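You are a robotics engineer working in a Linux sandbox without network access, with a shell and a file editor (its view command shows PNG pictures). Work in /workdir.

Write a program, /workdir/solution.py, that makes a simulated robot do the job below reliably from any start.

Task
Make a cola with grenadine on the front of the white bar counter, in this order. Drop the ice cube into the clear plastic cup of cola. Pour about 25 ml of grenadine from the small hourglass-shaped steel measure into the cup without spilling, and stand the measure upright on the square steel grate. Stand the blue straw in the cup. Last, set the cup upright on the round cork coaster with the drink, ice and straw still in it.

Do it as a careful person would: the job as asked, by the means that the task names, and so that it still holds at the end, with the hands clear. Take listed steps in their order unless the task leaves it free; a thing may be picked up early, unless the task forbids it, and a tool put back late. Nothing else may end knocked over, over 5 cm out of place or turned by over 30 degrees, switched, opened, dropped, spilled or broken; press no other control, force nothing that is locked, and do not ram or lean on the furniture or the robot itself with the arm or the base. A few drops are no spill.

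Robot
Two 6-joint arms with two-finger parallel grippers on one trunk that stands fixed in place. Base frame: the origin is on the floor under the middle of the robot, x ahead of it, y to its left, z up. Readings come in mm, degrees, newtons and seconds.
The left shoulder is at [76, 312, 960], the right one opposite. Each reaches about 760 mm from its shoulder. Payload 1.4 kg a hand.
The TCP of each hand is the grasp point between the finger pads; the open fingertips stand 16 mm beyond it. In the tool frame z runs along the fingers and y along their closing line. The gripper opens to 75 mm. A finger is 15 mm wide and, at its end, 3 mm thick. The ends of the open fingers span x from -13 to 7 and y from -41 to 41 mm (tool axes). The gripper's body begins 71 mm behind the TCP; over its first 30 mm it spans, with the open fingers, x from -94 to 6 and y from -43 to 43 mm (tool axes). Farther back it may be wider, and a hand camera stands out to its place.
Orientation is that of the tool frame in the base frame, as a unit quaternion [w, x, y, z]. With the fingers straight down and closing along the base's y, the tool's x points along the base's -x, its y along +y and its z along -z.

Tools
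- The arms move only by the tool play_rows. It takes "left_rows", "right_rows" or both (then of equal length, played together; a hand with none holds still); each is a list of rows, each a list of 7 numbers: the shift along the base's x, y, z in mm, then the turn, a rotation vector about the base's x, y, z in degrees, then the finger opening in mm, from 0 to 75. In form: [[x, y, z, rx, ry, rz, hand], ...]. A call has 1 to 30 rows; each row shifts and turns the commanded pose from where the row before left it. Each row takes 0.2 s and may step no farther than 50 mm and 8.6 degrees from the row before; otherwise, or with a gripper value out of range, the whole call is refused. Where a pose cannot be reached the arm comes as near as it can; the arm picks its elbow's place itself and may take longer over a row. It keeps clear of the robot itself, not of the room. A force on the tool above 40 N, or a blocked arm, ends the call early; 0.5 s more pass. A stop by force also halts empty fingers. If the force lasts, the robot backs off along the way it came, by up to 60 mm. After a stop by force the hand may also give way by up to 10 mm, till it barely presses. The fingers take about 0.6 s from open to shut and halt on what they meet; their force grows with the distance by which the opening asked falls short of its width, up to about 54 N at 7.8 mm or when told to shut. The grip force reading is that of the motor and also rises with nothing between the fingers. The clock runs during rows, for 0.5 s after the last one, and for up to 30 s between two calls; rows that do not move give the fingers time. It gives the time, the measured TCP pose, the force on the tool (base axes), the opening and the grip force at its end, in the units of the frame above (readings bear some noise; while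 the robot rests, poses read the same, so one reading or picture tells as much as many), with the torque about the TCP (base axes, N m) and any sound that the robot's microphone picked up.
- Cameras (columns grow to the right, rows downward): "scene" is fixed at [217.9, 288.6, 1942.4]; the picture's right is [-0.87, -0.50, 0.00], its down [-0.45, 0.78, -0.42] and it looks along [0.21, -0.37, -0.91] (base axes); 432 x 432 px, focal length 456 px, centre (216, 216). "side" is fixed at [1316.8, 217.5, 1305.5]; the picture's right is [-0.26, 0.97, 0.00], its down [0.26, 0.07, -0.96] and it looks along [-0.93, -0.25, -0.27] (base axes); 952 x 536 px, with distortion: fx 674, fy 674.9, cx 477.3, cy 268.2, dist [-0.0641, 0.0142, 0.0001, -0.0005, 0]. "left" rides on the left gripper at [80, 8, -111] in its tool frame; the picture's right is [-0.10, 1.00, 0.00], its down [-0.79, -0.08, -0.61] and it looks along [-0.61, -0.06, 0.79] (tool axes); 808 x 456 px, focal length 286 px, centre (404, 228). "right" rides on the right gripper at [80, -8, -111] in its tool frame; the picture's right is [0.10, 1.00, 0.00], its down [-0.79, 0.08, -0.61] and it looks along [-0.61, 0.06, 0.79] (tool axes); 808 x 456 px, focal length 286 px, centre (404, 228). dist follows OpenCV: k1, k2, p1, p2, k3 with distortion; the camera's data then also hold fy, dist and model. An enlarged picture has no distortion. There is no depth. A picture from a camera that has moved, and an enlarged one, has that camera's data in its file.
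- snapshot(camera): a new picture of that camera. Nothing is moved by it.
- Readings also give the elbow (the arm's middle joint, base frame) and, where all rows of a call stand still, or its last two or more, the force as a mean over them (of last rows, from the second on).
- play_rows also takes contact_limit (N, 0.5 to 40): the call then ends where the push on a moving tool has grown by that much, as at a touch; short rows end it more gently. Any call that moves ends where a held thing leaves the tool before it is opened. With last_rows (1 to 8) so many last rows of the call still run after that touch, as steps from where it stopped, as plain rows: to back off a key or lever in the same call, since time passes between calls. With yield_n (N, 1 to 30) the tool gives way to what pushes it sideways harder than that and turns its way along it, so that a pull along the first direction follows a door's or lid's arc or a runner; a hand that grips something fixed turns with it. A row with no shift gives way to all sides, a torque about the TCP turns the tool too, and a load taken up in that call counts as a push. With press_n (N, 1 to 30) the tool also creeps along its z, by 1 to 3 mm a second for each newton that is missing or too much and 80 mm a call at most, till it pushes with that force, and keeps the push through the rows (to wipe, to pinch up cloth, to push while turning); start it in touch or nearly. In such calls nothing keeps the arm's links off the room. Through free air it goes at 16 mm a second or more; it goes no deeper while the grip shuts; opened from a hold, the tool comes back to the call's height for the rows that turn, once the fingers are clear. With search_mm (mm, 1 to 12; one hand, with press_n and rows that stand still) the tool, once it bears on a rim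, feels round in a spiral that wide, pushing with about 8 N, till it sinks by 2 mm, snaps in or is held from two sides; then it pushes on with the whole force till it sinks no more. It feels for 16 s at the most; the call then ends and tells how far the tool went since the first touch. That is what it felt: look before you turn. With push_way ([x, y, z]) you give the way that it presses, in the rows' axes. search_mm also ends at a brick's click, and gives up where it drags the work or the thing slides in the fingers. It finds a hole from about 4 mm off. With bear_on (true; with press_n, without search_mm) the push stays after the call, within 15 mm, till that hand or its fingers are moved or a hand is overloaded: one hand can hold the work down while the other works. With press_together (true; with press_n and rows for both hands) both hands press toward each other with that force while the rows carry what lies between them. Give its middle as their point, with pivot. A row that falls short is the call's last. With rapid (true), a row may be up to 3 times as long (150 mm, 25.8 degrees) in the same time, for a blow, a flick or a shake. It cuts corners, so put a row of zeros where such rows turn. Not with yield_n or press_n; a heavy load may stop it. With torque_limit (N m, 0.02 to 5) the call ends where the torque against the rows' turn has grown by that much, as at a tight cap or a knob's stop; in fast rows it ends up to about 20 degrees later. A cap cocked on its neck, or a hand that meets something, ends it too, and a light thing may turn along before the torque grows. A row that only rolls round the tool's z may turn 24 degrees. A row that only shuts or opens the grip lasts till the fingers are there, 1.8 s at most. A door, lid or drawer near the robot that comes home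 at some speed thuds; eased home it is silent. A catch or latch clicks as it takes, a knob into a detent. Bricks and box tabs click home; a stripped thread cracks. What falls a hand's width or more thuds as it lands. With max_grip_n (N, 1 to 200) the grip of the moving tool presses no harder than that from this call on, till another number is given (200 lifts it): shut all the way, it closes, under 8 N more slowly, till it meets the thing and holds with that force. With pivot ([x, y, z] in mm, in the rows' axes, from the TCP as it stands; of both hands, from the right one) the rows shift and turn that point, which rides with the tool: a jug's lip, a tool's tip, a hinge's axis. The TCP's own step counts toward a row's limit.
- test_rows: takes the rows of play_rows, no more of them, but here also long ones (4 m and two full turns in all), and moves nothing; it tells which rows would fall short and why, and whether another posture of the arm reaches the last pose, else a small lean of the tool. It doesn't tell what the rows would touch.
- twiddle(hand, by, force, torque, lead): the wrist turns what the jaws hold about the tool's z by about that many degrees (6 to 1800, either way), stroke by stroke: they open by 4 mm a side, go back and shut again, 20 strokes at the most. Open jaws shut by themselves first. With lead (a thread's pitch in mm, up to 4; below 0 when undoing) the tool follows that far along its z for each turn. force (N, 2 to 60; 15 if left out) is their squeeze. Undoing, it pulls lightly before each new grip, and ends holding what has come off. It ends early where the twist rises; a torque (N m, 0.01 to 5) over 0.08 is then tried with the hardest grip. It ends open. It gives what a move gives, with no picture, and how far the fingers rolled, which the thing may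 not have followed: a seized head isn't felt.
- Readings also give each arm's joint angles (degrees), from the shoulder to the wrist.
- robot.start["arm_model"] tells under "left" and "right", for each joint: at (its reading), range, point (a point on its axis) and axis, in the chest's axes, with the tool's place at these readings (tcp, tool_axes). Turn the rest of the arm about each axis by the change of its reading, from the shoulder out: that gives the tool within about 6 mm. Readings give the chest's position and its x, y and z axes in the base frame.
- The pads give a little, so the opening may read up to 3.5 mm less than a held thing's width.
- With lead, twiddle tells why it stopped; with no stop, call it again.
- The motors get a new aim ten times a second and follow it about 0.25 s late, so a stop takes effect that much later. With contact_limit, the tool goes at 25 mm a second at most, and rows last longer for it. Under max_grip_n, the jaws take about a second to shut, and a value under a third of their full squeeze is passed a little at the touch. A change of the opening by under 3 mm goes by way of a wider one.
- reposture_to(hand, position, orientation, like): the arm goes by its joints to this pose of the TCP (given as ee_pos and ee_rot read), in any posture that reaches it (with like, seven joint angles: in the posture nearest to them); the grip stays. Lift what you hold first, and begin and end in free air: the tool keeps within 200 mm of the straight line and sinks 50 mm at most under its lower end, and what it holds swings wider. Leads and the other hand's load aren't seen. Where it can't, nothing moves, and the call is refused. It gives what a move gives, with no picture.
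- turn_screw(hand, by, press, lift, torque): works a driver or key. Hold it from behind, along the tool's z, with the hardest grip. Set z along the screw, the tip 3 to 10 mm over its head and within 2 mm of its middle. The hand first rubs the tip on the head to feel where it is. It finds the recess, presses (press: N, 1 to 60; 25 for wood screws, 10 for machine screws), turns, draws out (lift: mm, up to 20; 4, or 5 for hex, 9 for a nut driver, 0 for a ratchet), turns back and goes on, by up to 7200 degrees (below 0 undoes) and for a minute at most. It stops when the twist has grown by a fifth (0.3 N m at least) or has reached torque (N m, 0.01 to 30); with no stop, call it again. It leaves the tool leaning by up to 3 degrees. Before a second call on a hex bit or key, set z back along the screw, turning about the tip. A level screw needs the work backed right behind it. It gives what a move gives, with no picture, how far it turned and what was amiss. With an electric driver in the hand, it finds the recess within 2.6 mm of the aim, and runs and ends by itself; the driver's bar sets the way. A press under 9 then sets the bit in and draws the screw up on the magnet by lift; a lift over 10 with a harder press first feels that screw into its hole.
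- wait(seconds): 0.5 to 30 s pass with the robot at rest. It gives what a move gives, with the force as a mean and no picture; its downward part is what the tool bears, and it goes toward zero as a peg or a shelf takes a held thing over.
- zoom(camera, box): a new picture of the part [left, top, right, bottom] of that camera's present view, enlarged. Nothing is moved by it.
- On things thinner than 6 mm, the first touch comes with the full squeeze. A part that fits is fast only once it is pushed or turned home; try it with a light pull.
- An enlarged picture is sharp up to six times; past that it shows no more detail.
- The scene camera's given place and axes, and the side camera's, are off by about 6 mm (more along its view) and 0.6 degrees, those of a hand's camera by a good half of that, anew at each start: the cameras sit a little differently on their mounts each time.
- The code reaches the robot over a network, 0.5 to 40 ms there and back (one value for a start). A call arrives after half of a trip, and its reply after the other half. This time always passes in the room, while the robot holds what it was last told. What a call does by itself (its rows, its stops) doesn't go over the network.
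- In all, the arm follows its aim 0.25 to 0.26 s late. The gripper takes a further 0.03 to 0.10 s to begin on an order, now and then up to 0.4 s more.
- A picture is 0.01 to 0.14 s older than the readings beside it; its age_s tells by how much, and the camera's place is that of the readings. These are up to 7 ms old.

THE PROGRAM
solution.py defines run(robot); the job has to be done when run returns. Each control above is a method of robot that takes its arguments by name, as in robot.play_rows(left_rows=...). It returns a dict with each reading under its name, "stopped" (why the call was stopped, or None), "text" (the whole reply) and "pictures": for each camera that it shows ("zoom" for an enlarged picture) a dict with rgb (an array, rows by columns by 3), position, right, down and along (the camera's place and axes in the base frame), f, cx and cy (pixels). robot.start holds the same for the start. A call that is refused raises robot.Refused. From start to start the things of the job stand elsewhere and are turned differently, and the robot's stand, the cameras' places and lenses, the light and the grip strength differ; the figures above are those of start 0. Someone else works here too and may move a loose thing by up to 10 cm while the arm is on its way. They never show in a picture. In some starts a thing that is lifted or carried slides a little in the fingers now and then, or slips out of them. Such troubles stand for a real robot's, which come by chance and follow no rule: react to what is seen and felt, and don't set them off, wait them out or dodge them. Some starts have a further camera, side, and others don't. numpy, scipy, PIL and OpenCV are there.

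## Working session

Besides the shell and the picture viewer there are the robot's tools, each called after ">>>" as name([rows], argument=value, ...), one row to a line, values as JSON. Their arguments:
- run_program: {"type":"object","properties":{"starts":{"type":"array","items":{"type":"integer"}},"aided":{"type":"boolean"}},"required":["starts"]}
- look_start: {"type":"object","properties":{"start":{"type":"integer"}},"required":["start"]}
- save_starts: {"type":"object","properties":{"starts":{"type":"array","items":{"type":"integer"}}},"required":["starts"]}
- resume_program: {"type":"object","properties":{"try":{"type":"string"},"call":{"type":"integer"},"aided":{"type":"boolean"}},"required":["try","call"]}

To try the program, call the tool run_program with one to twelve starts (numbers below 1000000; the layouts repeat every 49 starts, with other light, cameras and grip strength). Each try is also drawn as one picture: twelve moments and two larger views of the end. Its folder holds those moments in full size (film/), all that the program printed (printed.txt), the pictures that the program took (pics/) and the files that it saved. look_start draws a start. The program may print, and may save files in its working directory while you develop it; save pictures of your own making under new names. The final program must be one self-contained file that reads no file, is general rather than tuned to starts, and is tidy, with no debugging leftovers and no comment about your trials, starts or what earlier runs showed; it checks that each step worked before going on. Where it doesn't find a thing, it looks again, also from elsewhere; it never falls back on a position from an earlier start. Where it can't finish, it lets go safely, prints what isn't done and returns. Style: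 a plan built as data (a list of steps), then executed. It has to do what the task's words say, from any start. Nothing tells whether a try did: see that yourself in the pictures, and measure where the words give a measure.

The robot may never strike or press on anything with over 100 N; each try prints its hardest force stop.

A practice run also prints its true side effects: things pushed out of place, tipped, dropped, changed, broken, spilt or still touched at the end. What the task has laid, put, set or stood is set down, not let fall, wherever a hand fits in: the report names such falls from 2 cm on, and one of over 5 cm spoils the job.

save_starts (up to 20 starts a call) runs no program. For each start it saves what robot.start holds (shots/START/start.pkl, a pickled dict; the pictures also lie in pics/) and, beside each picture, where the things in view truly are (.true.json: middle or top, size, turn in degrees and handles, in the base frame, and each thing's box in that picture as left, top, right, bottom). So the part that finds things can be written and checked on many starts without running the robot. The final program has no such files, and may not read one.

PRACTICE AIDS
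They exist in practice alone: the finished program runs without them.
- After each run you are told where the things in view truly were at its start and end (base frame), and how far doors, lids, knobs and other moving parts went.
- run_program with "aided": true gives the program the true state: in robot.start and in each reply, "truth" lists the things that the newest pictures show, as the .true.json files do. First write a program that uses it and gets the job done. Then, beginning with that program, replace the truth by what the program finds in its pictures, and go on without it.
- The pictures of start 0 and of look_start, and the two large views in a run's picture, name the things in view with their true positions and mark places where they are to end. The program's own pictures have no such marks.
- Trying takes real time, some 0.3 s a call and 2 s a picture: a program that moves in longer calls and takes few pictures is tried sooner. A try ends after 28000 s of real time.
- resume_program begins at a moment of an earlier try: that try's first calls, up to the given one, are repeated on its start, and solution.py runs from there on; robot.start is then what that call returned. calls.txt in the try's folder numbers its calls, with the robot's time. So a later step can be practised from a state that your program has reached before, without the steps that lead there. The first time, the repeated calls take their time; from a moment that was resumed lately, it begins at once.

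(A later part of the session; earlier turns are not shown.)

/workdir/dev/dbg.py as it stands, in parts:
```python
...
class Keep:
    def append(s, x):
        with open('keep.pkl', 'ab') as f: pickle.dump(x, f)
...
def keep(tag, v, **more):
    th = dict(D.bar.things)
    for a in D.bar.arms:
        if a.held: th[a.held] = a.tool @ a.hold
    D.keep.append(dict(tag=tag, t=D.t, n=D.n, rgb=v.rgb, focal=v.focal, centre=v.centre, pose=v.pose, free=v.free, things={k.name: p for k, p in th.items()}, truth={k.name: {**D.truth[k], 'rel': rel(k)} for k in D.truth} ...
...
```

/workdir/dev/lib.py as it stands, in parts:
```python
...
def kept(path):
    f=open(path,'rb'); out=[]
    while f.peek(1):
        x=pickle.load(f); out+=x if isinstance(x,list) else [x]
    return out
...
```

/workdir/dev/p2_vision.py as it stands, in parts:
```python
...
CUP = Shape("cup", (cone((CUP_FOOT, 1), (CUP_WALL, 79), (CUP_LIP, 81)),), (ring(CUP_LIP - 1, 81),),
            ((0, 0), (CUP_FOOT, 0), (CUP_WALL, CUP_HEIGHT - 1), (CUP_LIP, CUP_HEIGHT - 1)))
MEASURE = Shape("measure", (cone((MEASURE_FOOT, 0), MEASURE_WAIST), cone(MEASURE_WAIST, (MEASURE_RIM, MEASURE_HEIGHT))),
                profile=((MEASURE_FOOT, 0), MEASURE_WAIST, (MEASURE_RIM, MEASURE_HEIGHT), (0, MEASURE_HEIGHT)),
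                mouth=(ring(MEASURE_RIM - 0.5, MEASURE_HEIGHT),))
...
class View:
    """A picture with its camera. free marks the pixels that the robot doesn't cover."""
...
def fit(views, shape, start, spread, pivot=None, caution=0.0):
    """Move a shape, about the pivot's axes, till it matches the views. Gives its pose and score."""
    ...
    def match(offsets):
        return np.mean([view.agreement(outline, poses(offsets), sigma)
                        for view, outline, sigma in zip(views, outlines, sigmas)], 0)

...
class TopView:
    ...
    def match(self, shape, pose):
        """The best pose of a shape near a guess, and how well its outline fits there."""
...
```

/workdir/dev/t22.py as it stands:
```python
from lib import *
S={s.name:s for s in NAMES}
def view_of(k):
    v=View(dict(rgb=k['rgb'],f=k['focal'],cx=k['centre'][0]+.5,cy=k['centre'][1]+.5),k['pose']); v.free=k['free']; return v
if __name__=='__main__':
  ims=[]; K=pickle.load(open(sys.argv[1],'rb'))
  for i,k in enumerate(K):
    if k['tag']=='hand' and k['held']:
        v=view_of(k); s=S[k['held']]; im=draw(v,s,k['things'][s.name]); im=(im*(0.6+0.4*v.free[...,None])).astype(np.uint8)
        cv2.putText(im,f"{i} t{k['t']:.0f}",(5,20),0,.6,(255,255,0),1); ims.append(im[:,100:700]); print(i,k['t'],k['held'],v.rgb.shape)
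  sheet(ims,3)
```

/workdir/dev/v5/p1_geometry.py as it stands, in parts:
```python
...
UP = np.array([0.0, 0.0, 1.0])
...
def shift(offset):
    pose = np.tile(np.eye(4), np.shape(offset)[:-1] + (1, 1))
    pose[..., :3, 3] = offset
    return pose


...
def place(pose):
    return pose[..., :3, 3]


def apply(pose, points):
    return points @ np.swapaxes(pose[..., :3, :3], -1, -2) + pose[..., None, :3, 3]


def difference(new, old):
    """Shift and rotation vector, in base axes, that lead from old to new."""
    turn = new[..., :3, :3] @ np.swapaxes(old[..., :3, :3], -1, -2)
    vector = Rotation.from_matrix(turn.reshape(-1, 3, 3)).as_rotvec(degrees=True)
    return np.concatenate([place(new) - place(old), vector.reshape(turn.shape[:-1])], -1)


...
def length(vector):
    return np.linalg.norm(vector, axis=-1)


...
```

View /workdir/a.png

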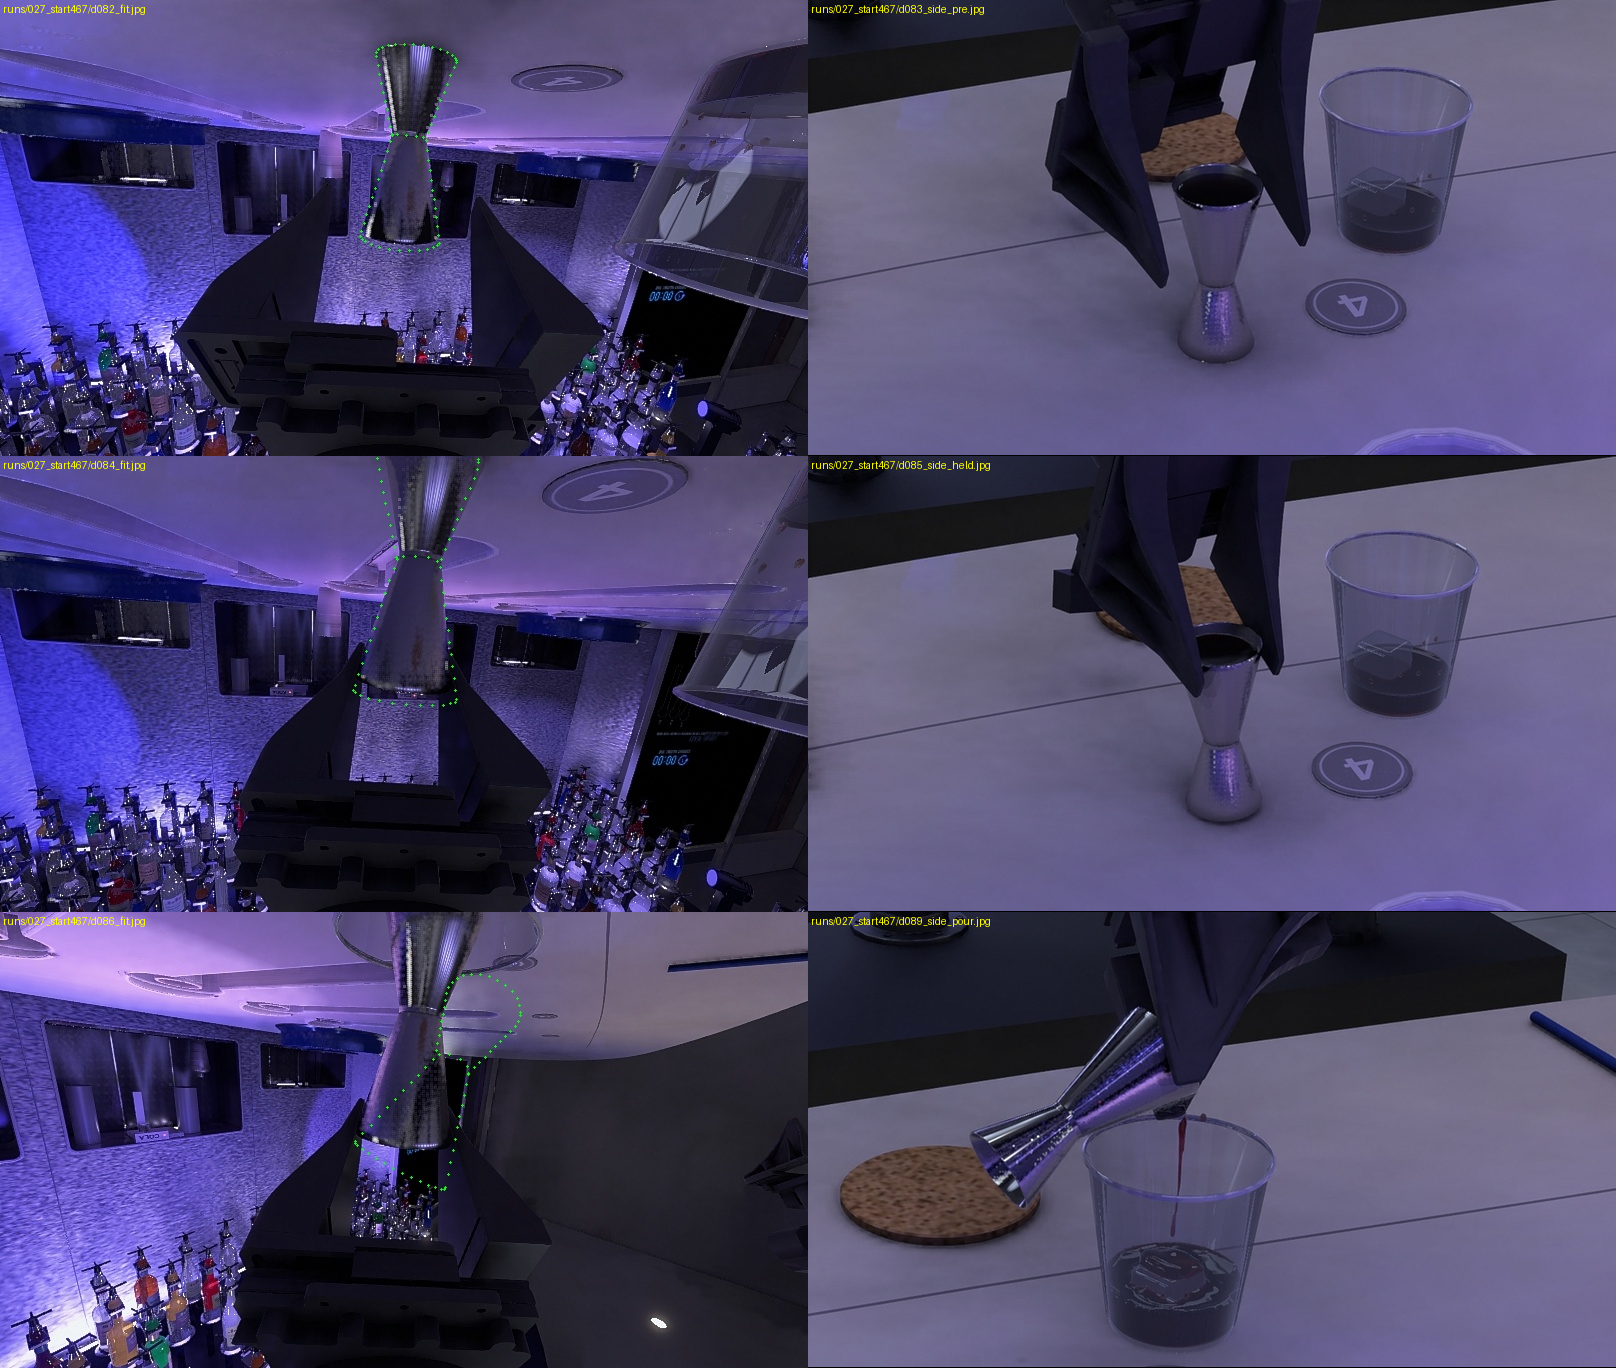

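```bash
cd /workdir; python - <<'E'
import glob,re,numpy as np
np.set_printoptions(precision=1,suppress=True,linewidth=200)
n=0
for f in sorted(glob.glob('runs/01[2-9]*/log.txt')+glob.glob('runs/02[67]*/log.txt')):
    n+=1
    for l in open(f):
        m=re.match(r'\[(\d+)\] (picked call \d+|brought|pour|release w \S+) (.*?) est-true \[(.*?)\] tilt (\d+)/(\d+)',l)
        if m:
            e=np.array(m[4].split(),float); t=abs(int(m[5])-int(m[6])); t=min(t,abs(180-int(m[5])-int(m[6]))) if m[3]!='ice cube' else 0
            if abs(e[2])>5 or np.linalg.norm(e)>11 or t>7: print(f[5:-8],l.strip()[:110])
        if 'slipped' in l and '027' not in f: print(f[5:-8],l.strip())
print(n)
E
grep -v "settle\|CHECK" runs/027_start445/log.txt | cut -c1-200 | sed -n '/pick measure/,/SETBACK/p' | head -20
```

```text
013_start0 [208] picked call 126 straw est-true [-8.1 -1.3  2.6] tilt 77/90
015_start226 [219] brought measure est-true [ 7.3  2.5 -6.5] tilt 0/11 cost 0.3
015_start226 [226] release w 39.0 measure est-true [ 7.4  1.3 -6.9] tilt 1/11 z [912.0, 1010.0]
015_start230 [180] brought ice cube est-true [ 2.7 -2.5  5.6] tilt 25/20 cost 7.0
017_start291 [272] release w 42.1 measure est-true [ 3.1 -0.2 -5.4] tilt 1/2 z [914.0, 1004.0]
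017_start291 [353] picked call 211 cup est-true [14.9  9.1 -6.8] tilt 10/2
017_start291 [361] brought cup est-true [13.8  9.8 -7.2] tilt 1/10 cost 0.3
017_start291 [368] release w 7.3 cup est-true [13.5 10.9 -7.7] tilt 1/12 z [900.0, 1004.0]
026_start438 [180] pour measure est-true [-2.5 -2.3  5.5] tilt 68/70 40.8
027_start467 [219] picked call 187 measure est-true [-5.4 -2.3 20.8] tilt 2/3
027_start467 [225] brought measure est-true [-2.7 -2.  21.7] tilt 1/3 cost 11.8
027_start467 [235] pour measure est-true [-6.7 17.  11.3] tilt 68/65 40.3
027_start467 [266] brought measure est-true [-4.4 -8.3 22.6] tilt 0/4 cost 0.1
027_start467 [272] release w 40.2 measure est-true [-5.8 -6.4 19.9] tilt 3/6 z [913.0, 1006.0]
69
[149] pick measure right pitch 23 [ 7.3  0.  64.3]
[155] sight 0.37 chi 5.3 [ 0.4 -0.5  0.6]
[155] fit scene 0.83 [0.1 0.3 0.  0.  0.  0. ] measure est-true [0.8 1.3 0. ] tilt 0/0 pic [55]
[155] fit hand 0.42 [0.4 1.  0.  0.  0.  0. ] measure est-true [1.2 2.3 0. ] tilt 0/0 pic [56]
[158] sight 0.41 chi 1.6 [0.1 0.8 0.1]
[158] fit scene 0.81 [-0.1 -0.9  0.   0.   0.   0. ] measure est-true [0.4 1.5 0. ] tilt 0/0 pic [57]
[158] fit hand 0.41 [-0.8  0.6  0.   0.   0.   0. ] measure est-true [-0.3  2.2  0. ] tilt 0/0 pic [58]
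[162] grip 0 right 39.3 tcp [ 657.6 -278.8  964.4] shifted [-0.   0.8 -0. ] q [  2.  30.  94. -17.  92.   2.]
[164] sight 0.36 chi 1.8 [ 0.   0.  -0.6]
[164] held hand 0.44 [ 1.6 -0.8 -0.8 -0.6 -1.   0. ] measure est-true [ 1.7  2.4 -0.7] tilt 1/2 pic [60]
[164] picked call 136 measure est-true [ 1.7  2.4 -0.7] tilt 1/2
[168]   MOVED coaster [-8.  2.  0.] tilt 0 hands [834, 202] call 137
[168]   STOPPED stopped in row 13 (right hand): the held thing left the tool; the commanded pose is now the measured one
[169] SETBACK the right arm was stopped (stopped in row 13 (right hand): the held thing left the tool; the commanded pose is now the measured one)
```

```bash
cd /workdir/dev; cat t43.py; cat > t53.py <<'E'
from lib import *
out=[]
for d in sorted(glob.glob('/workdir/runs/01[5-9]*')+glob.glob('/workdir/runs/02[67]*')):
    try: ks=kept(d+'/keep.pkl')
    except Exception as e: print(d,e); continue
    first={}
    for k in ks:
        if k['tag']!='hand' or k.get('held') not in ('measure','cup'): continue
        hold=np.linalg.inv(k['tool'])@k['things'][k['held']]
        out.append(dict(d=d.split('/')[-1],first=first.setdefault((k['held'],k['side']),hold),hold=hold,**k))
pickle.dump(out,open('held.pkl','wb')); print(len(out))
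E
python t53.py
```

```text
from t22 import *
H=pickle.load(open('held.pkl','rb'))
name=sys.argv[1]; slack=eval(sys.argv[2]); caution=float(sys.argv[3]); perts=eval(sys.argv[4]) if len(sys.argv)>4 else []
s=S[name]; E=[]; bad=0; n=0; ims=[]
def tilt(p): return np.degrees(np.arccos(min(1,p[2,2])))
for k in H:
    if k['held']!=name: continue
    v=view_of(k); start=k['tool']@k['nominal']; t=k['truth'][name]
    def go(st):
        piv=st@shift(place(np.linalg.inv(k['nominal']))+10*UP)
        return fit([v],s,st,slack,pivot=piv,caution=caution)
    p,sc=go(start); c=apply(p,UP[None]*s.height/2)[0]; e=c-t['rel']; e0=apply(start,UP[None]*s.height/2)[0]-t['rel']
    line=f"{k['run']} {k['t']:.0f} sc {sc:.2f} err {e} (nominal {e0}) tilt {tilt(p):.0f}/{t['tilt']} nom {tilt(start):.0f}"
    E.append((length(e),length(e0),abs(tilt(p)-t['tilt']),abs(tilt(start)-t['tilt']),sc))
    for q in perts:
        piv=p@shift(place(np.linalg.inv(k['nominal']))+10*UP)
        p2,s2=go(piv@np.linalg.inv(motion(q))@np.linalg.inv(piv)@p); dd=np.degrees(np.arccos(min(1,p2[:3,2]@p[:3,2]))); df=length(place(p2)-place(p)); n+=1; bad+=df>7
        line+=f" | {df:.0f}mm {dd:.0f}° {s2-sc:+.2f}"
    if length(e)>6 or abs(tilt(p)-t['tilt'])>3 or perts: print(line,flush=True); ims.append(draw(v,s,p)[:330,250:620])
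E=np.array(E); print(len(E),'rms',np.sqrt((E**2).mean(0)),'max',E.max(0),'min sc',E[:,4].min(),'bad',bad,n)
if ims: sheet(ims[:20],5)
/workdir/runs/015_start244 [Errno 2] No such file or directory: '/workdir/runs/015_start244/keep.pkl'
233
```

```bash
cd /workdir/dev; cat > t54.py <<'E'
from lib import *
from multiprocessing import Pool
H=pickle.load(open('held.pkl','rb'))
def mk(k):
    v=View(dict(rgb=k['rgb'],f=k['focal'],cx=k['centre'][0]+.5,cy=k['centre'][1]+.5),k['tool']@np.linalg.inv(k['tool'])@k['pose']); v.free=k['free']; return v
def tilt(p): return np.degrees(np.arccos(min(1,p[2,2])))
name=sys.argv[1]; slack=eval(sys.argv[2]); caution=float(sys.argv[3]); slides=eval(sys.argv[4]); pen=float(sys.argv[5]); s={'measure':MEASURE,'cup':CUP}[name]
def one(k):
    v=mk(k); t=k['truth'][name]; out=[]
    for fake in (0,8,14,22):
        first=k['first']@shift(fake*UP) if k['d']!='027_start467' or name=='cup' else k['first']
        R=[]
        for sl in slides:
            st=k['tool']@first@shift(-sl*UP); piv=st@shift(place(np.linalg.inv(k['first']))+10*UP)
            p,sc=fit([v],s,st,slack,pivot=piv,caution=caution); turn=length(difference(p,st)[3:]); R.append((sc-pen*sl-0.004*turn-(turn>20),sc,p))
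        _,sc,p=max(R,key=lambda r:r[0]); e=apply(p,UP[None]*s.height/2)[0]-t['rel']
        out.append((length(e),e[2],abs(tilt(p)-t['tilt']),sc))
    return np.array(out)
K=[k for k in H if k['held']==name]
with Pool(4) as P: E=np.array(P.map(one,K))
for j,f in enumerate((0,8,14,22)): print('fake',f,'rms',np.sqrt((E[:,j]**2).mean(0)),'bad',(E[:,j,0]>9).sum(),'badz',(abs(E[:,j,1])>5).sum(),'of',len(E),'min sc',np.sort(E[:,j,3])[:5])
for k,e in zip(K,E):
    if e[0,0]>7 or e[0,2]>4 or abs(e[:,1]).max()>6: print(k['d'],k['t'],e.ravel())
E
nproc; time python t54.py measure "(3,1,3,7,7,0)" 0.015 "(0,)" 0; time python t54.py measure "(3,1,3,7,7,0)" 0.015 "(0,10,20)" 0.002
```

```text
2
fake 0 rms [4.48 2.26 1.65 0.53] bad 2 badz 2 of 147 min sc [0.19 0.25 0.43 0.43 0.43]
fake 8 rms [4.83 2.46 3.37 0.54] bad 3 badz 3 of 147 min sc [0.2  0.25 0.26 0.43 0.43]
fake 14 rms [14.42 11.54 11.86  0.45] bad 46 badz 43 of 147 min sc [0.12 0.12 0.13 0.13 0.13]
fake 22 rms [33.71 30.47 19.53  0.21] bad 145 badz 144 of 147 min sc [0.04 0.06 0.06 0.06 0.06]
015_start207 176.4 [ 1.34 -0.81  0.43  0.5   1.37 -0.79  1.46  0.51  1.45 -0.87  0.52  0.5  29.8  23.71  4.16  0.2 ]
015_start207 182.5 [ 2.5  -1.2   1.36  0.51  2.38 -1.24  1.79  0.51  2.38 -1.25  1.31  0.51 38.16 31.38  0.02  0.21]
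015_start207 226.0 [ 2.29  2.08  1.5   0.52  2.13  1.93  0.68  0.53  2.12  1.93  0.51  0.53 36.68 31.16 22.91  0.19]
015_start212 201.2 [ 1.   -0.37  0.75  0.54  0.85 -0.46  0.51  0.54  0.96 -0.39  0.02  0.54 48.81 43.47 24.7   0.17]
015_start212 250.3 [ 0.58 -0.33  0.08  0.56  0.57 -0.34  0.05  0.56  0.53 -0.29  0.21  0.56 35.55 34.27  0.76  0.29]
015_start212 258.3 [ 1.86 -1.46  0.46  0.57  2.01 -1.46  2.05  0.57  2.16 -1.41  2.85  0.57 34.4  27.16 16.19  0.23]
015_start212 342.5 [ 1.38  0.98  1.11  0.59  1.38  1.    1.16  0.59  1.43  1.01  1.33  0.59 39.75 36.32 16.68  0.25]
015_start226 170.4 [ 3.34  0.67  0.45  0.65  3.72  0.69  0.24  0.66  3.74  0.7   0.12  0.65 39.46 34.54 13.98  0.2 ]
015_start226 212.9 [ 7.53 -0.21  0.61  0.43  7.47 -0.1   0.57  0.43  7.47 -0.16  0.6   0.43 26.73 25.96 11.27  0.06]
015_start227 140.3 [ 2.66 -0.46  0.36  0.53  2.66 -0.42  0.08  0.54  6.87  1.76  5.2   0.48 37.33 37.19  8.49  0.25]
015_start227 182.8 [ 2.87  0.59  0.51  0.53  2.89  0.61  0.49  0.53  3.04  0.56  0.52  0.53 27.5  25.79 12.75  0.1 ]
015_start227 189.9 [ 2.3   0.47  0.21  0.55  2.36  0.45  0.05  0.55 18.   -3.14 24.59  0.35 23.68 23.21 10.89  0.12]
015_start227 255.9 [ 3.57  3.07  0.48  0.57  3.65  3.13  0.69  0.57  3.62  3.11  0.67  0.57 30.23 29.54  0.28  0.24]
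015_start230 208.3 [ 2.26  0.72  1.28  0.51  2.52  0.68  1.34  0.51  2.43  0.63  1.17  0.51 33.33 31.64 13.56  0.06]
015_start230 213.4 [ 5.47  1.14  0.34  0.56  5.56  1.14  0.3   0.56 49.47 33.34 46.87  0.21 38.47 37.39  5.9   0.24]
015_start230 265.7 [ 4.97  2.36  1.38  0.57  5.    2.3   1.05  0.57  5.02  2.29  0.73  0.57 37.95 37.49  4.46  0.25]
015_start234 192.5 [ 2.92 -0.04  0.53  0.48  3.18 -0.17  0.52  0.46  3.02 -0.1   0.15  0.46 47.24 44.11 27.21  0.24]
015_start234 198.3 [ 1.48  1.17  0.46  0.51  1.47  1.16  0.33  0.5  15.66 14.57 18.56  0.19 41.46 40.15 12.57  0.32]
015_start234 255.5 [ 2.44 -0.53  1.55  0.51  2.55 -0.6   1.57  0.51 22.35  7.23  9.91  0.28 48.15 41.36 33.89  0.15]
015_start237 135.3 [ 1.85 -1.3   0.29  0.57  1.99 -1.34  0.8   0.57  5.46  0.76  6.35  0.42 36.61 21.61 35.62  0.19]
015_start237 141.8 [ 1.24  0.29  0.35  0.5   1.21  0.26  0.89  0.5   0.65  0.3   0.5   0.49 47.96 41.73 38.61  0.21]
015_start237 232.8 [ 2.08  0.34  1.65  0.56  2.14  0.38  1.93  0.56  2.1   0.32  2.24  0.56 32.69 28.88 20.49  0.23]
015_start237 239.3 [ 3.55 -0.73  1.28  0.48  3.71 -0.66  0.16  0.49  3.74 -0.68  0.01  0.49 46.75 41.44 15.24  0.23]
017_start247 138.3 [ 3.99 -1.89  0.77  0.56  4.29 -2.1   0.65  0.56  3.96 -1.87  0.34  0.56 25.87 11.58 27.62  0.28]
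017_start247 144.8 [ 1.12 -0.38  1.21  0.58  1.41 -0.49  1.12  0.58 31.69 27.63 31.5   0.21 31.15 28.26 30.47  0.2 ]
017_start250 140.6 [ 1.21 -1.11  1.19  0.5   1.17 -1.16  0.4   0.51  1.16 -1.11  0.19  0.51 28.83 17.1  31.53  0.15]
017_start250 150.2 [ 1.02 -0.06  0.27  0.6   0.81 -0.07  0.21  0.62  0.74 -0.08  0.51  0.62 58.07 48.4  49.95  0.24]
017_start250 186.1 [ 2.81  0.37  1.26  0.47  3.3   0.06  1.78  0.48  3.1   0.56  2.1   0.47 17.8  17.59 26.16  0.14]
017_start254 137.9 [ 2.25 -1.02  0.45  0.5   2.28 -0.95  0.16  0.5   2.78 -1.24  0.94  0.49 39.21 35.21 23.09  0.21]
017_start254 143.7 [ 1.5   0.42  0.41  0.48  1.48  0.31  2.47  0.5   1.53  0.33  2.29  0.5  39.25 37.93  7.59  0.23]
017_start254 197.4 [ 3.1  -0.94  2.5   0.51  2.88 -0.92  2.33  0.51  2.94 -0.96  2.25  0.51 35.38 34.82  2.34  0.22]
017_start269 195.8 [ 3.73  0.53  0.12  0.58  3.56  0.41  1.78  0.58 33.17 30.   17.59  0.19 32.21 30.08 14.75  0.26]
017_start269 279.0 [ 4.28 -0.86  0.24  0.64  4.34 -0.91  0.32  0.64  4.3  -0.9   0.86  0.63 38.34 36.97  9.91  0.34]
017_start269 288.9 [ 4.09 -3.33  0.35  0.55  4.36 -3.45  0.39  0.55  4.39 -3.48  0.79  0.55 37.66 36.13 10.73  0.21]
017_start278 221.5 [ 2.96  0.18  0.8   0.55  2.96  0.18  0.96  0.55  6.5   1.9   7.14  0.4  41.34 39.   23.75  0.2 ]
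017_start278 228.6 [ 3.14 -0.6   0.3   0.53  3.02 -0.56  0.39  0.53 17.91 12.1   6.21  0.24 34.13 31.45 20.65  0.23]
017_start278 300.9 [ 4.91 -0.44  0.67  0.55  4.98 -0.46  0.64  0.55 18.26 18.08 16.77  0.15 18.3  18.13 16.55  0.15]
017_start278 308.6 [ 4.8  -2.67  1.63  0.5   4.82 -2.59  3.68  0.51  4.79 -2.58  4.34  0.51 21.33 19.61 12.85  0.12]
017_start278 375.5 [ 3.21  1.12  0.66  0.59  3.19  1.16  0.75  0.59  3.26  1.16  0.66  0.59 23.95 20.71 20.89  0.15]
017_start278 382.6 [ 3.36 -0.81  0.65  0.48  3.36 -0.78  0.29  0.48  3.65 -0.77  0.7   0.48 43.09 39.29 27.76  0.16]
017_start283 211.5 [ 1.57  0.37  0.08  0.48  1.64  0.33  1.32  0.47  1.65  0.35  0.27  0.47 50.16 42.76 23.91  0.2 ]
017_start283 217.4 [ 2.09  2.08  0.62  0.46  2.05  2.05  1.38  0.47  2.03  2.02  1.48  0.47 40.41 38.25 13.1   0.25]
017_start283 263.1 [ 1.25  0.23  0.06  0.51  1.26  0.21  0.04  0.51  1.28  0.23  0.31  0.51 31.44 26.03  2.55  0.17]
017_start284 250.4 [ 6.44  0.03  1.83  0.52  6.46  0.05  1.79  0.52  5.62  0.29  4.21  0.52 40.4  39.93 15.64  0.25]
017_start284 257.1 [ 5.92  0.86  0.85  0.51  6.04  0.77  1.33  0.51  5.99  0.78  1.48  0.5  48.   43.62 29.89  0.15]
017_start284 302.9 [ 4.02 -0.3   0.94  0.6   4.35 -0.39  0.61  0.6   4.4  -0.4   0.56  0.6  46.6  41.59 23.94  0.3 ]
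017_start291 214.0 [ 4.42 -2.06  0.38  0.61  4.72 -2.14  0.18  0.61 28.98 23.01 16.68  0.21 38.14 35.62  1.55  0.26]
017_start291 220.6 [ 4.92  0.47  0.52  0.54  5.09  0.44  1.15  0.54 25.99 24.75 16.09  0.16 26.06 24.89 15.77  0.16]
017_start291 263.2 [ 5.15 -3.76  0.61  0.5   5.14 -3.76  0.62  0.49 27.09 22.28 20.42  0.17 26.75 22.19 21.    0.18]
017_start293 172.2 [ 1.23  0.25  0.62  0.56  1.39  0.22  0.35  0.56  1.16  0.49 10.98  0.26 31.65 29.78  9.71  0.16]
017_start293 179.6 [ 1.94  1.36  2.16  0.56  2.09  1.36  2.92  0.58 26.47  8.62 26.13  0.2  28.76 26.18 13.2   0.12]
017_start293 219.2 [ 1.01 -0.95  0.28  0.55  1.08 -0.99  0.64  0.55  1.76 -1.04  1.88  0.57 30.5  25.73 10.64  0.15]
019_start354 163.1 [ 3.17  0.59  0.19  0.49  3.19  0.69  0.29  0.49  3.07  0.69  0.92  0.49 31.81 27.6  13.84  0.12]
019_start354 168.8 [ 2.58 -1.    0.33  0.53  3.15 -0.98  1.7   0.56  9.1   7.46 12.5   0.2  11.44 10.09 18.67  0.22]
019_start354 212.0 [ 2.85  2.01  0.3   0.54  2.92  1.99  0.15  0.54 33.97 28.93 17.75  0.21 32.59 28.54 14.85  0.21]
019_start356 138.1 [ 2.76  0.21  0.22  0.5   3.3   0.04  1.13  0.5   3.18  0.12  0.83  0.5  30.56 29.55  4.78  0.17]
019_start359 166.6 [ 1.43 -0.4   0.41  0.5   1.48 -0.47  0.6   0.5   1.61 -0.41  1.34  0.49 38.12 37.17 15.57  0.19]
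019_start359 207.3 [ 2.59  0.01  1.08  0.55  2.61 -0.05  1.82  0.55  2.68 -0.14  0.58  0.55 37.39 36.65  0.1   0.31]
019_start359 214.8 [ 4.09 -0.32  1.21  0.58  3.47 -0.01  2.59  0.56  3.68 -0.27  2.64  0.59 32.33 30.86 12.42  0.17]
019_start359 297.6 [ 2.    0.87  0.06  0.59  2.16  0.62  1.08  0.58  1.88  0.93  2.31  0.6  37.84 36.27  7.88  0.28]
019_start359 307.1 [ 2.63 -1.65  0.01  0.55  2.07 -1.73  2.99  0.56  1.87 -1.73  4.25  0.57 34.03 32.32 14.66  0.09]
019_start367 192.1 [ 4.43 -0.2   0.51  0.53  4.7  -0.28  1.97  0.51  4.53 -0.18  2.32  0.54 35.16 34.62  3.07  0.24]
019_start367 198.2 [ 5.01  0.21  0.22  0.55  4.73  0.27  3.13  0.56  4.71  0.23  3.41  0.56 28.5  26.52  9.61  0.12]
019_start367 282.5 [ 3.74  0.61  0.56  0.57  3.87  0.65  0.2   0.57 10.99  3.29  7.09  0.26 40.6  39.28 11.17  0.29]
019_start367 292.2 [ 3.8  -1.47  0.81  0.56  3.87 -1.52  0.25  0.55  3.96 -1.5   0.76  0.56 45.97 40.88 32.35  0.29]
019_start376 227.0 [ 6.45 -0.16  1.37  0.55  6.51 -0.2   1.19  0.55  5.28  0.08  3.59  0.5  17.13 13.29 20.22  0.16]
019_start376 233.6 [ 6.45 -0.47  1.85  0.52  6.52 -0.48  1.75  0.52  6.55 -0.52  1.55  0.52 40.3  32.04 19.75  0.24]
019_start376 305.1 [ 6.31  0.77  0.36  0.6   6.47  0.78  0.6   0.61  6.33  0.79  0.13  0.61 40.85 38.33 23.07  0.24]
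019_start376 311.9 [ 7.07 -1.01  1.05  0.55  6.97 -0.97  1.31  0.56  6.9  -0.96  1.98  0.55 24.29 19.06 17.27  0.19]
019_start381 183.0 [ 2.64 -0.03  0.55  0.44  3.01 -0.01  1.62  0.45  3.4   0.06  2.53  0.43 43.1  37.27 27.35  0.15]
019_start381 189.7 [ 1.7   1.5   1.07  0.58  2.05  1.6   0.41  0.58 39.8  28.59 39.58  0.23 48.38 39.96 47.12  0.2 ]
019_start381 227.1 [ 1.43 -0.17  0.61  0.44  1.48 -0.18  0.86  0.45  2.83  1.72  4.94  0.36 28.73 19.96 27.62  0.15]
019_start382 251.1 [ 3.92  0.72  0.22  0.59  3.9   0.72  0.2   0.59  4.67  0.2   2.56  0.54 49.33 41.53 44.32  0.23]
019_start382 257.3 [ 4.85  2.85  0.02  0.53  4.78  2.88  0.02  0.53  2.13  1.71 12.49  0.27 48.51 35.02 47.13  0.25]
019_start382 306.4 [ 3.19 -1.11  0.65  0.51  3.23 -1.11  0.69  0.51  3.14 -1.09  0.79  0.51 49.35 38.9  38.66  0.29]
019_start384 134.0 [ 5.01  0.06  1.12  0.61  4.94  0.05  1.26  0.6  18.7  17.56 17.25  0.16 32.78 32.48  0.99  0.21]
019_start384 140.0 [ 4.85 -0.74  0.22  0.51  5.   -0.77  0.36  0.51 15.46 13.97 11.34  0.17 28.04 23.39 18.08  0.16]
019_start384 198.4 [ 4.81  2.52  0.8   0.63  4.88  2.66  0.74  0.63  4.54 -0.47  8.13  0.45 53.71 50.81 12.86  0.28]
019_start389 208.3 [ 6.65 -4.24  1.36  0.58  6.9  -4.33  0.46  0.55 24.65 20.54 18.3   0.21 30.21 30.2   0.24  0.3 ]
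019_start389 214.5 [ 5.84  0.11  2.67  0.58  5.8   0.06  2.35  0.6  33.23 28.95 26.81  0.17 35.7  35.25  2.85  0.17]
019_start389 263.7 [ 5.42 -3.36  0.59  0.48  5.45 -3.4   0.73  0.48 10.69 -6.62  1.86  0.43 37.98 35.53 14.76  0.22]
019_start391 180.7 [ 2.89  0.5   0.97  0.56  3.11  0.46  1.13  0.59  3.19  0.45  0.29  0.57 34.2  32.33 11.    0.16]
019_start391 187.5 [ 1.94  1.58  0.02  0.53  2.02  1.63  1.41  0.56  2.06  1.72  1.52  0.55 32.04 25.57 17.17  0.06]
019_start391 228.9 [ 1.3  -0.31  0.54  0.59  1.27 -0.31  1.09  0.59  1.33 -0.34  0.42  0.58 27.84 27.41  0.81  0.19]
026_start401 132.1 [ 2.21 -1.44  0.81  0.51  2.45 -1.54  0.95  0.52  2.21 -1.44  0.38  0.51 26.09 25.83  6.82  0.15]
026_start401 138.7 [ 1.04  0.43  0.81  0.55  0.78  0.4   0.04  0.56  4.16  3.91 16.22  0.24 27.22 26.83  1.89  0.23]
026_start401 181.7 [ 1.01 -0.31  0.46  0.48  1.11 -0.42  1.27  0.5   1.03 -0.42  2.16  0.5  26.09 25.81  3.99  0.06]
026_start403 171.2 [ 1.4  -1.03  0.07  0.44  1.29 -1.04  3.06  0.47  1.26 -0.87  5.37  0.47 28.54 27.88 15.04  0.12]
026_start403 177.2 [ 1.44 -0.81  1.14  0.5   1.41 -0.83  3.84  0.54 12.34 11.82 11.98  0.21 16.97 15.56 14.06  0.14]
026_start403 215.6 [ 2.69  1.59  0.26  0.56  2.56  1.55  2.3   0.56 35.03 34.07 27.78  0.22 31.34 30.36 14.46  0.09]
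026_start406 134.4 [ 0.68 -0.67  0.25  0.56  0.7  -0.68  0.19  0.57 15.29 14.32  7.17  0.16 32.49 28.6  20.95  0.3 ]
026_start406 140.8 [ 1.93  0.38  2.04  0.51  1.74  0.41  3.03  0.51 27.98 20.2  25.89  0.19 30.03 22.66 23.45  0.19]
026_start406 193.6 [ 3.74 -2.8   2.78  0.49  3.72 -2.78  1.04  0.5   3.7  -2.78  1.04  0.51 28.33 26.24 20.4   0.24]
026_start407 165.8 [ 4.21 -2.19  0.34  0.43  4.36 -2.15  0.19  0.43 13.14  9.9   5.47  0.22 14.56  8.98  4.57  0.23]
026_start407 175.5 [ 2.87  0.08  0.5   0.55  2.39 -0.13  1.56  0.55  2.02 -0.25  2.44  0.55 19.69 12.96 14.82  0.27]
026_start407 225.6 [ 4.91 -0.24  1.21  0.44  4.79 -0.17  1.55  0.44 12.84  6.27  8.36  0.32 14.48 11.9   9.9   0.22]
026_start422 138.3 [ 1.74 -0.18  0.87  0.54  1.7  -0.3   0.73  0.52  1.78 -0.19  1.54  0.55 25.48 25.32  9.    0.13]
026_start422 143.8 [ 0.59  0.5   0.15  0.49  0.74  0.43  1.16  0.48  0.61  0.44  0.05  0.49 35.76 31.63 22.12  0.24]
026_start422 196.8 [ 2.55 -1.74  0.78  0.47  2.49 -1.71  1.87  0.48  2.54 -1.78  2.72  0.48 31.45 28.76 28.12  0.15]
026_start423 130.7 [ 2.38 -0.92  0.15  0.53  2.39 -0.96  0.    0.54  2.5  -0.93  0.02  0.53 39.13 37.05 34.    0.12]
026_start423 171.3 [ 0.69 -0.67  0.01  0.48  0.66 -0.63  0.5   0.48  1.21 -0.76  2.95  0.46 27.41 26.91  2.12  0.1 ]
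026_start423 178.0 [ 1.92 -1.24  0.3   0.55  1.88 -1.16  0.75  0.55  1.83 -1.04  1.84  0.55 24.43 24.25  4.25  0.09]
026_start423 234.4 [ 3.26  2.71  0.73  0.52  3.2   2.7   0.67  0.52 11.35 10.67 18.66  0.21 34.16 30.32  0.28  0.31]
026_start430 187.6 [ 1.2  -0.39  1.45  0.47  0.62 -0.24  3.62  0.49  0.98 -0.38  1.67  0.43 30.33 30.06 16.85  0.15]
026_start430 193.8 [ 3.17  1.93  3.53  0.53  3.49  2.01  2.79  0.53  3.33  1.97  3.66  0.53 41.48 40.34 34.9   0.2 ]
026_start430 244.4 [ 1.79  0.63  0.61  0.52  1.52  0.61  2.06  0.54  2.73  0.85  2.12  0.53 39.34 35.59 32.7   0.1 ]
026_start433 134.6 [ 1.61 -1.1   0.94  0.49  1.75 -1.07  3.6   0.5   2.29 -1.29  3.99  0.47 29.11 28.97  0.3   0.22]
026_start433 140.4 [ 1.27  0.12  1.79  0.53  1.25  0.18  5.96  0.52 25.07 20.98 20.22  0.18 41.18 39.83 21.35  0.2 ]
026_start433 192.7 [ 7.28  2.96  1.47  0.58  7.49  3.21  0.32  0.59  6.81  2.69  8.31  0.54 49.36 48.32 19.45  0.15]
026_start435 162.9 [ 2.76  1.32  0.23  0.44  2.35  1.23  0.04  0.45 25.89 25.78  9.94  0.16 25.64 25.55  7.92  0.2 ]
026_start435 169.4 [ 2.65  0.5   0.85  0.6   2.66  0.5   0.91  0.61 18.58 11.01 18.47  0.28 24.36 24.35  1.66  0.25]
026_start435 216.2 [ 1.7  -0.81  2.68  0.49  1.69 -0.71  4.4   0.52  7.63  2.63  6.44  0.4  26.86 23.48 14.21  0.16]
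026_start438 162.2 [ 2.79  2.54  0.22  0.6   2.82  2.55  0.06  0.6   2.87  2.58  2.37  0.58 34.11 30.94 24.01  0.26]
026_start438 168.6 [ 3.81  3.79  1.61  0.61  3.82  3.8   0.96  0.61 37.73 31.88 23.93  0.12 28.73 27.35 13.85  0.14]
026_start438 212.7 [ 3.48 -1.26  0.57  0.46  3.16 -0.95  0.89  0.48  3.05 -0.97  0.82  0.46 32.71 29.36 16.43  0.18]
027_start441 166.4 [ 1.33 -0.01  0.25  0.54  1.16  0.12  0.59  0.54 21.62 18.67 22.22  0.13 22.7  22.3  16.31  0.09]
027_start441 173.0 [ 1.78  1.14  0.5   0.59  1.81  1.13  0.42  0.61 20.78 16.18 24.67  0.13 26.61 25.29 10.55  0.2 ]
027_start441 215.9 [ 0.75  0.56  0.81  0.52  1.18  0.62  0.07  0.55 22.71 16.85 21.25  0.17 28.9  27.62 16.89  0.04]
027_start444 169.5 [ 5.37 -0.28  0.84  0.61  5.37 -0.31  1.72  0.62  5.36 -0.34  0.36  0.64 34.01 33.2  12.27  0.19]
027_start444 175.9 [ 5.25 -0.83  0.33  0.5   5.19 -0.83  0.48  0.5  23.76 20.25 17.79  0.12 24.09 23.02  3.88  0.16]
027_start444 223.4 [ 4.67  0.02  0.83  0.58  4.81 -0.11  1.02  0.58 29.45 27.22 18.03  0.21 29.74 27.32 17.52  0.21]
027_start445 164.5 [ 2.94 -0.69  0.98  0.44  3.5  -0.59  1.55  0.44  3.34 -0.73  0.51  0.45 32.22 31.5  20.13  0.16]
027_start458 177.0 [ 2.73  1.09  0.56  0.5   2.76  1.04  0.43  0.5   2.78  1.05  0.27  0.5  24.4  23.91  8.16  0.21]
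027_start458 182.8 [ 2.35  1.69  1.81  0.58  2.34  1.7   1.44  0.58 14.4  14.09  5.39  0.16 21.13 19.96 11.52  0.16]
027_start458 223.5 [ 2.75  1.34  0.94  0.52  2.83  1.33  1.39  0.54  2.8   1.44  1.96  0.54 22.49 22.13  5.8   0.17]
027_start459 194.7 [ 2.41  0.25  0.19  0.53  2.36  0.21  0.64  0.54 14.78 -4.24 14.83  0.39 29.4  23.67 19.22  0.15]
027_start459 204.3 [ 2.16 -0.06  1.01  0.57  2.23 -0.05  1.    0.57 22.31 14.89 21.91  0.25 29.89 28.34 24.6   0.15]
027_start459 255.3 [ 4.32  2.47  1.37  0.58  4.43  2.49  1.2   0.58 36.38 34.74 29.82  0.22 27.18 26.31  4.47  0.22]
027_start461 192.8 [ 4.26 -0.13  0.2   0.5   4.11  0.    1.    0.5   4.12 -0.09  4.24  0.5  26.04 24.5  18.88  0.1 ]
027_start461 199.4 [ 5.2   1.51  1.37  0.51  4.85  1.88  6.21  0.53  4.92  1.65  6.91  0.52 35.   31.15 24.86  0.23]
027_start461 249.9 [ 8.75  1.71  1.33  0.56  8.71  1.88  1.67  0.54  8.5   1.81  1.56  0.54 34.35 26.61 17.44  0.19]
027_start463 178.1 [ 3.97 -0.99  0.64  0.55  4.35 -0.97  0.52  0.56  3.71 -0.7   6.4   0.55 19.99 19.94 14.45  0.13]
027_start463 184.2 [ 2.27  1.29  0.63  0.61  2.14  1.3   0.97  0.63 26.29 25.16  5.76  0.19 26.07 23.   10.04  0.2 ]
027_start463 226.7 [ 1.92 -0.21  0.61  0.43  1.93 -0.18  1.8   0.45  1.92 -0.18  0.83  0.45 26.17 25.3   9.9   0.21]
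027_start467 218.7 [16.76  5.49  0.32  0.25 16.6   5.46  0.28  0.25  3.55 -1.06  1.91  0.45 15.3   5.    0.06  0.25]
027_start467 224.6 [ 3.18  0.12  0.14  0.56 24.85 18.29 32.22  0.26 24.48 18.1  28.3   0.24 24.46 18.3  29.51  0.27]
027_start467 263.2 [30.58 21.52 15.73  0.19 27.69 16.37 16.42  0.2  29.4  20.57 16.5   0.18 30.24 21.67 17.17  0.17]
027_start477 171.7 [ 0.76 -0.12  0.66  0.55  0.3   0.06  0.31  0.55 25.8  23.34 23.63  0.15 26.8  24.94 17.78  0.11]
027_start477 178.1 [ 1.2   0.51  2.19  0.58  1.49  0.65  1.59  0.57 27.07 24.88 17.89  0.13 26.14 25.46 15.32  0.12]
027_start477 227.1 [ 1.65  1.16  1.72  0.52  1.71  1.21  1.27  0.52  1.7   1.12  0.3   0.53 38.15 37.53  3.87  0.24]
027_start485 132.5 [ 2.73 -0.96  0.32  0.54  2.66 -0.98  0.2   0.53  2.52 -1.    1.44  0.53 27.66 21.01 29.08  0.07]
027_start485 139.1 [ 1.19  1.05  0.74  0.56  1.26  0.96  1.44  0.58  2.04  0.93  4.54  0.56 31.66 30.46 27.04  0.22]
027_start485 180.2 [ 0.79  0.4   1.54  0.5   0.97  0.29  0.86  0.51  0.96  0.75  1.6   0.5  45.95 41.66 39.84  0.3 ]
fake 0 rms [3.51 1.33 1.13 0.54] bad 0 badz 0 of 147 min sc [0.43 0.43 0.43 0.44 0.44]
fake 8 rms [3.52 1.34 1.56 0.54] bad 0 badz 0 of 147 min sc [0.43 0.44 0.44 0.45 0.45]
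fake 14 rms [3.54 1.35 1.73 0.54] bad 0 badz 0 of 147 min sc [0.43 0.43 0.45 0.45 0.45]
fake 22 rms [3.51 1.33 1.63 0.54] bad 0 badz 0 of 147 min sc [0.43 0.44 0.44 0.44 0.45]
015_start226 212.9 [ 7.53 -0.21  0.61  0.43  7.49 -0.14  0.56  0.44  8.08 -0.26  0.18  0.43  7.38 -0.15  0.8   0.44]
019_start376 311.9 [ 7.14 -1.    1.07  0.55  7.01 -0.98  1.38  0.56  6.91 -0.98  2.61  0.55  6.8  -0.93  1.99  0.56]
026_start403 177.2 [ 1.44 -0.84  4.25  0.54  1.4  -0.84  3.93  0.54  1.4  -0.83  3.75  0.55  1.36 -0.82  3.17  0.55]
026_start433 192.7 [7.21 2.95 1.62 0.58 7.44 3.24 0.74 0.59 7.48 3.2  0.04 0.59 7.28 2.94 1.44 0.58]
027_start461 249.9 [8.8  1.72 1.45 0.56 8.4  1.84 1.75 0.57 8.6  2.4  5.29 0.56 8.48 1.81 1.39 0.54]
027_start467 263.2 [7.31 0.97 0.69 0.51 6.65 0.72 1.54 0.5  7.14 1.02 0.6  0.51 6.56 0.79 1.22 0.5 ]
real	0m24.959s
user	0m47.745s
sys	0m0.755s

real	1m3.160s
user	2m3.060s
sys	0m0.746s
```

```bash
cd /workdir/dev; python t54.py cup "(3,3,4,3,3,0)" 0.015 "(0,)" 0 | head -4;  python t54.py cup "(3,3,4,3,3,0)" 0.015 "(0,10,20)" 0.002 | head -20
```

```text
fake 0 rms [4.16 1.31 0.93 0.68] bad 0 badz 0 of 86 min sc [0.47 0.51 0.53 0.53 0.56]
fake 8 rms [5.22 3.25 0.95 0.68] bad 3 badz 3 of 86 min sc [0.5  0.51 0.53 0.53 0.54]
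fake 14 rms [8.39 7.12 1.82 0.67] bad 14 badz 15 of 86 min sc [0.4  0.49 0.49 0.51 0.52]
fake 22 rms [25.04 24.03  4.86  0.52] bad 76 badz 79 of 86 min sc [0.27 0.27 0.28 0.28 0.29]
fake 0 rms [5.1  1.96 1.65 0.68] bad 3 badz 3 of 86 min sc [0.51 0.52 0.53 0.56 0.57]
fake 8 rms [5.02 2.63 0.85 0.68] bad 4 badz 3 of 86 min sc [0.51 0.53 0.53 0.56 0.57]
fake 14 rms [6.05 4.44 0.95 0.68] bad 4 badz 4 of 86 min sc [0.5  0.52 0.53 0.56 0.57]
fake 22 rms [6.52 5.09 0.99 0.68] bad 5 badz 5 of 86 min sc [0.49 0.53 0.53 0.56 0.57]
015_start212 429.3 [ 3.76 -1.84  0.88  0.6  10.13 -6.03  0.66  0.66  4.98 -1.57  0.35  0.61  4.76 -1.55  0.4   0.61]
015_start226 305.2 [ 7.93 -1.53  0.82  0.67  7.93 -1.3   0.23  0.67  7.88 -1.31  0.55  0.67  7.9  -1.4   0.59  0.66]
015_start227 343.5 [ 8.83 -2.02  3.15  0.65  8.77 -2.04  3.09  0.63  8.06 -1.62  3.06  0.64  8.52 -1.85  2.98  0.64]
017_start269 381.7 [7.31 0.75 1.27 0.74 7.93 0.66 1.32 0.73 7.71 0.79 1.11 0.74 7.66 0.61 1.31 0.72]
017_start284 388.5 [ 7.66  0.55  0.6   0.67  7.63  0.58  0.53  0.67  8.63 -0.28  0.23  0.65  7.98  0.53  0.48  0.67]
017_start284 393.9 [ 8.6  -1.06  0.3   0.57  8.57 -0.99  0.21  0.57  8.64 -1.    0.32  0.57  8.51 -1.03  0.29  0.57]
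017_start291 352.9 [20.95 -8.18  8.81  0.71  7.35  3.13  0.06  0.58  7.21  3.3   0.2   0.58  7.26  2.78  0.55  0.61]
019_start382 393.6 [ 6.96  0.12  1.53  0.66  5.04  2.34  1.15  0.66 20.58 20.17  0.42  0.66 20.53 20.41  0.63  0.67]
019_start382 398.9 [ 3.86 -0.51  0.68  0.51  3.8  -0.42  0.56  0.51  3.64 -0.41  0.68  0.5  21.8  21.67  1.08  0.49]
019_start391 312.3 [ 2.84  0.54  1.13  0.64  2.79  0.61  0.98  0.64  2.81  0.56  1.13  0.64 20.84 20.36  1.38  0.61]
026_start401 261.2 [12.18 -5.77  2.26  0.7   9.19 -3.02  0.21  0.63  6.38 -0.47  2.32  0.62  6.19 -0.24  1.94  0.61]
026_start403 294.0 [ 7.67 -3.84  0.64  0.76 10.66 -5.57  1.64  0.77  3.02  0.73  0.53  0.81  3.03  0.7   0.56  0.81]
026_start423 318.5 [ 4.66  0.11  0.61  0.56 20.78 19.17  1.24  0.56 20.76 19.19  1.18  0.57 20.73 19.19  1.08  0.56]
027_start444 300.1 [ 3.03  0.6   0.65  0.69  3.1   0.74  0.37  0.68 20.23 18.93  1.42  0.67  3.1   0.77  0.24  0.69]
027_start458 341.2 [13.71 -9.09  9.05  0.75  3.11  0.29  0.95  0.67  3.11  0.3   0.91  0.67  3.23  0.25  0.95  0.67]
027_start463 347.6 [ 3.17  0.3   0.3   0.59  3.29  0.31  0.21  0.59 20.44 20.42  3.71  0.63 20.56 20.54  3.67  0.63]Exception ignored on flushing sys.stdout:
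BrokenPipeError: [Errno 32] Broken pipe
```

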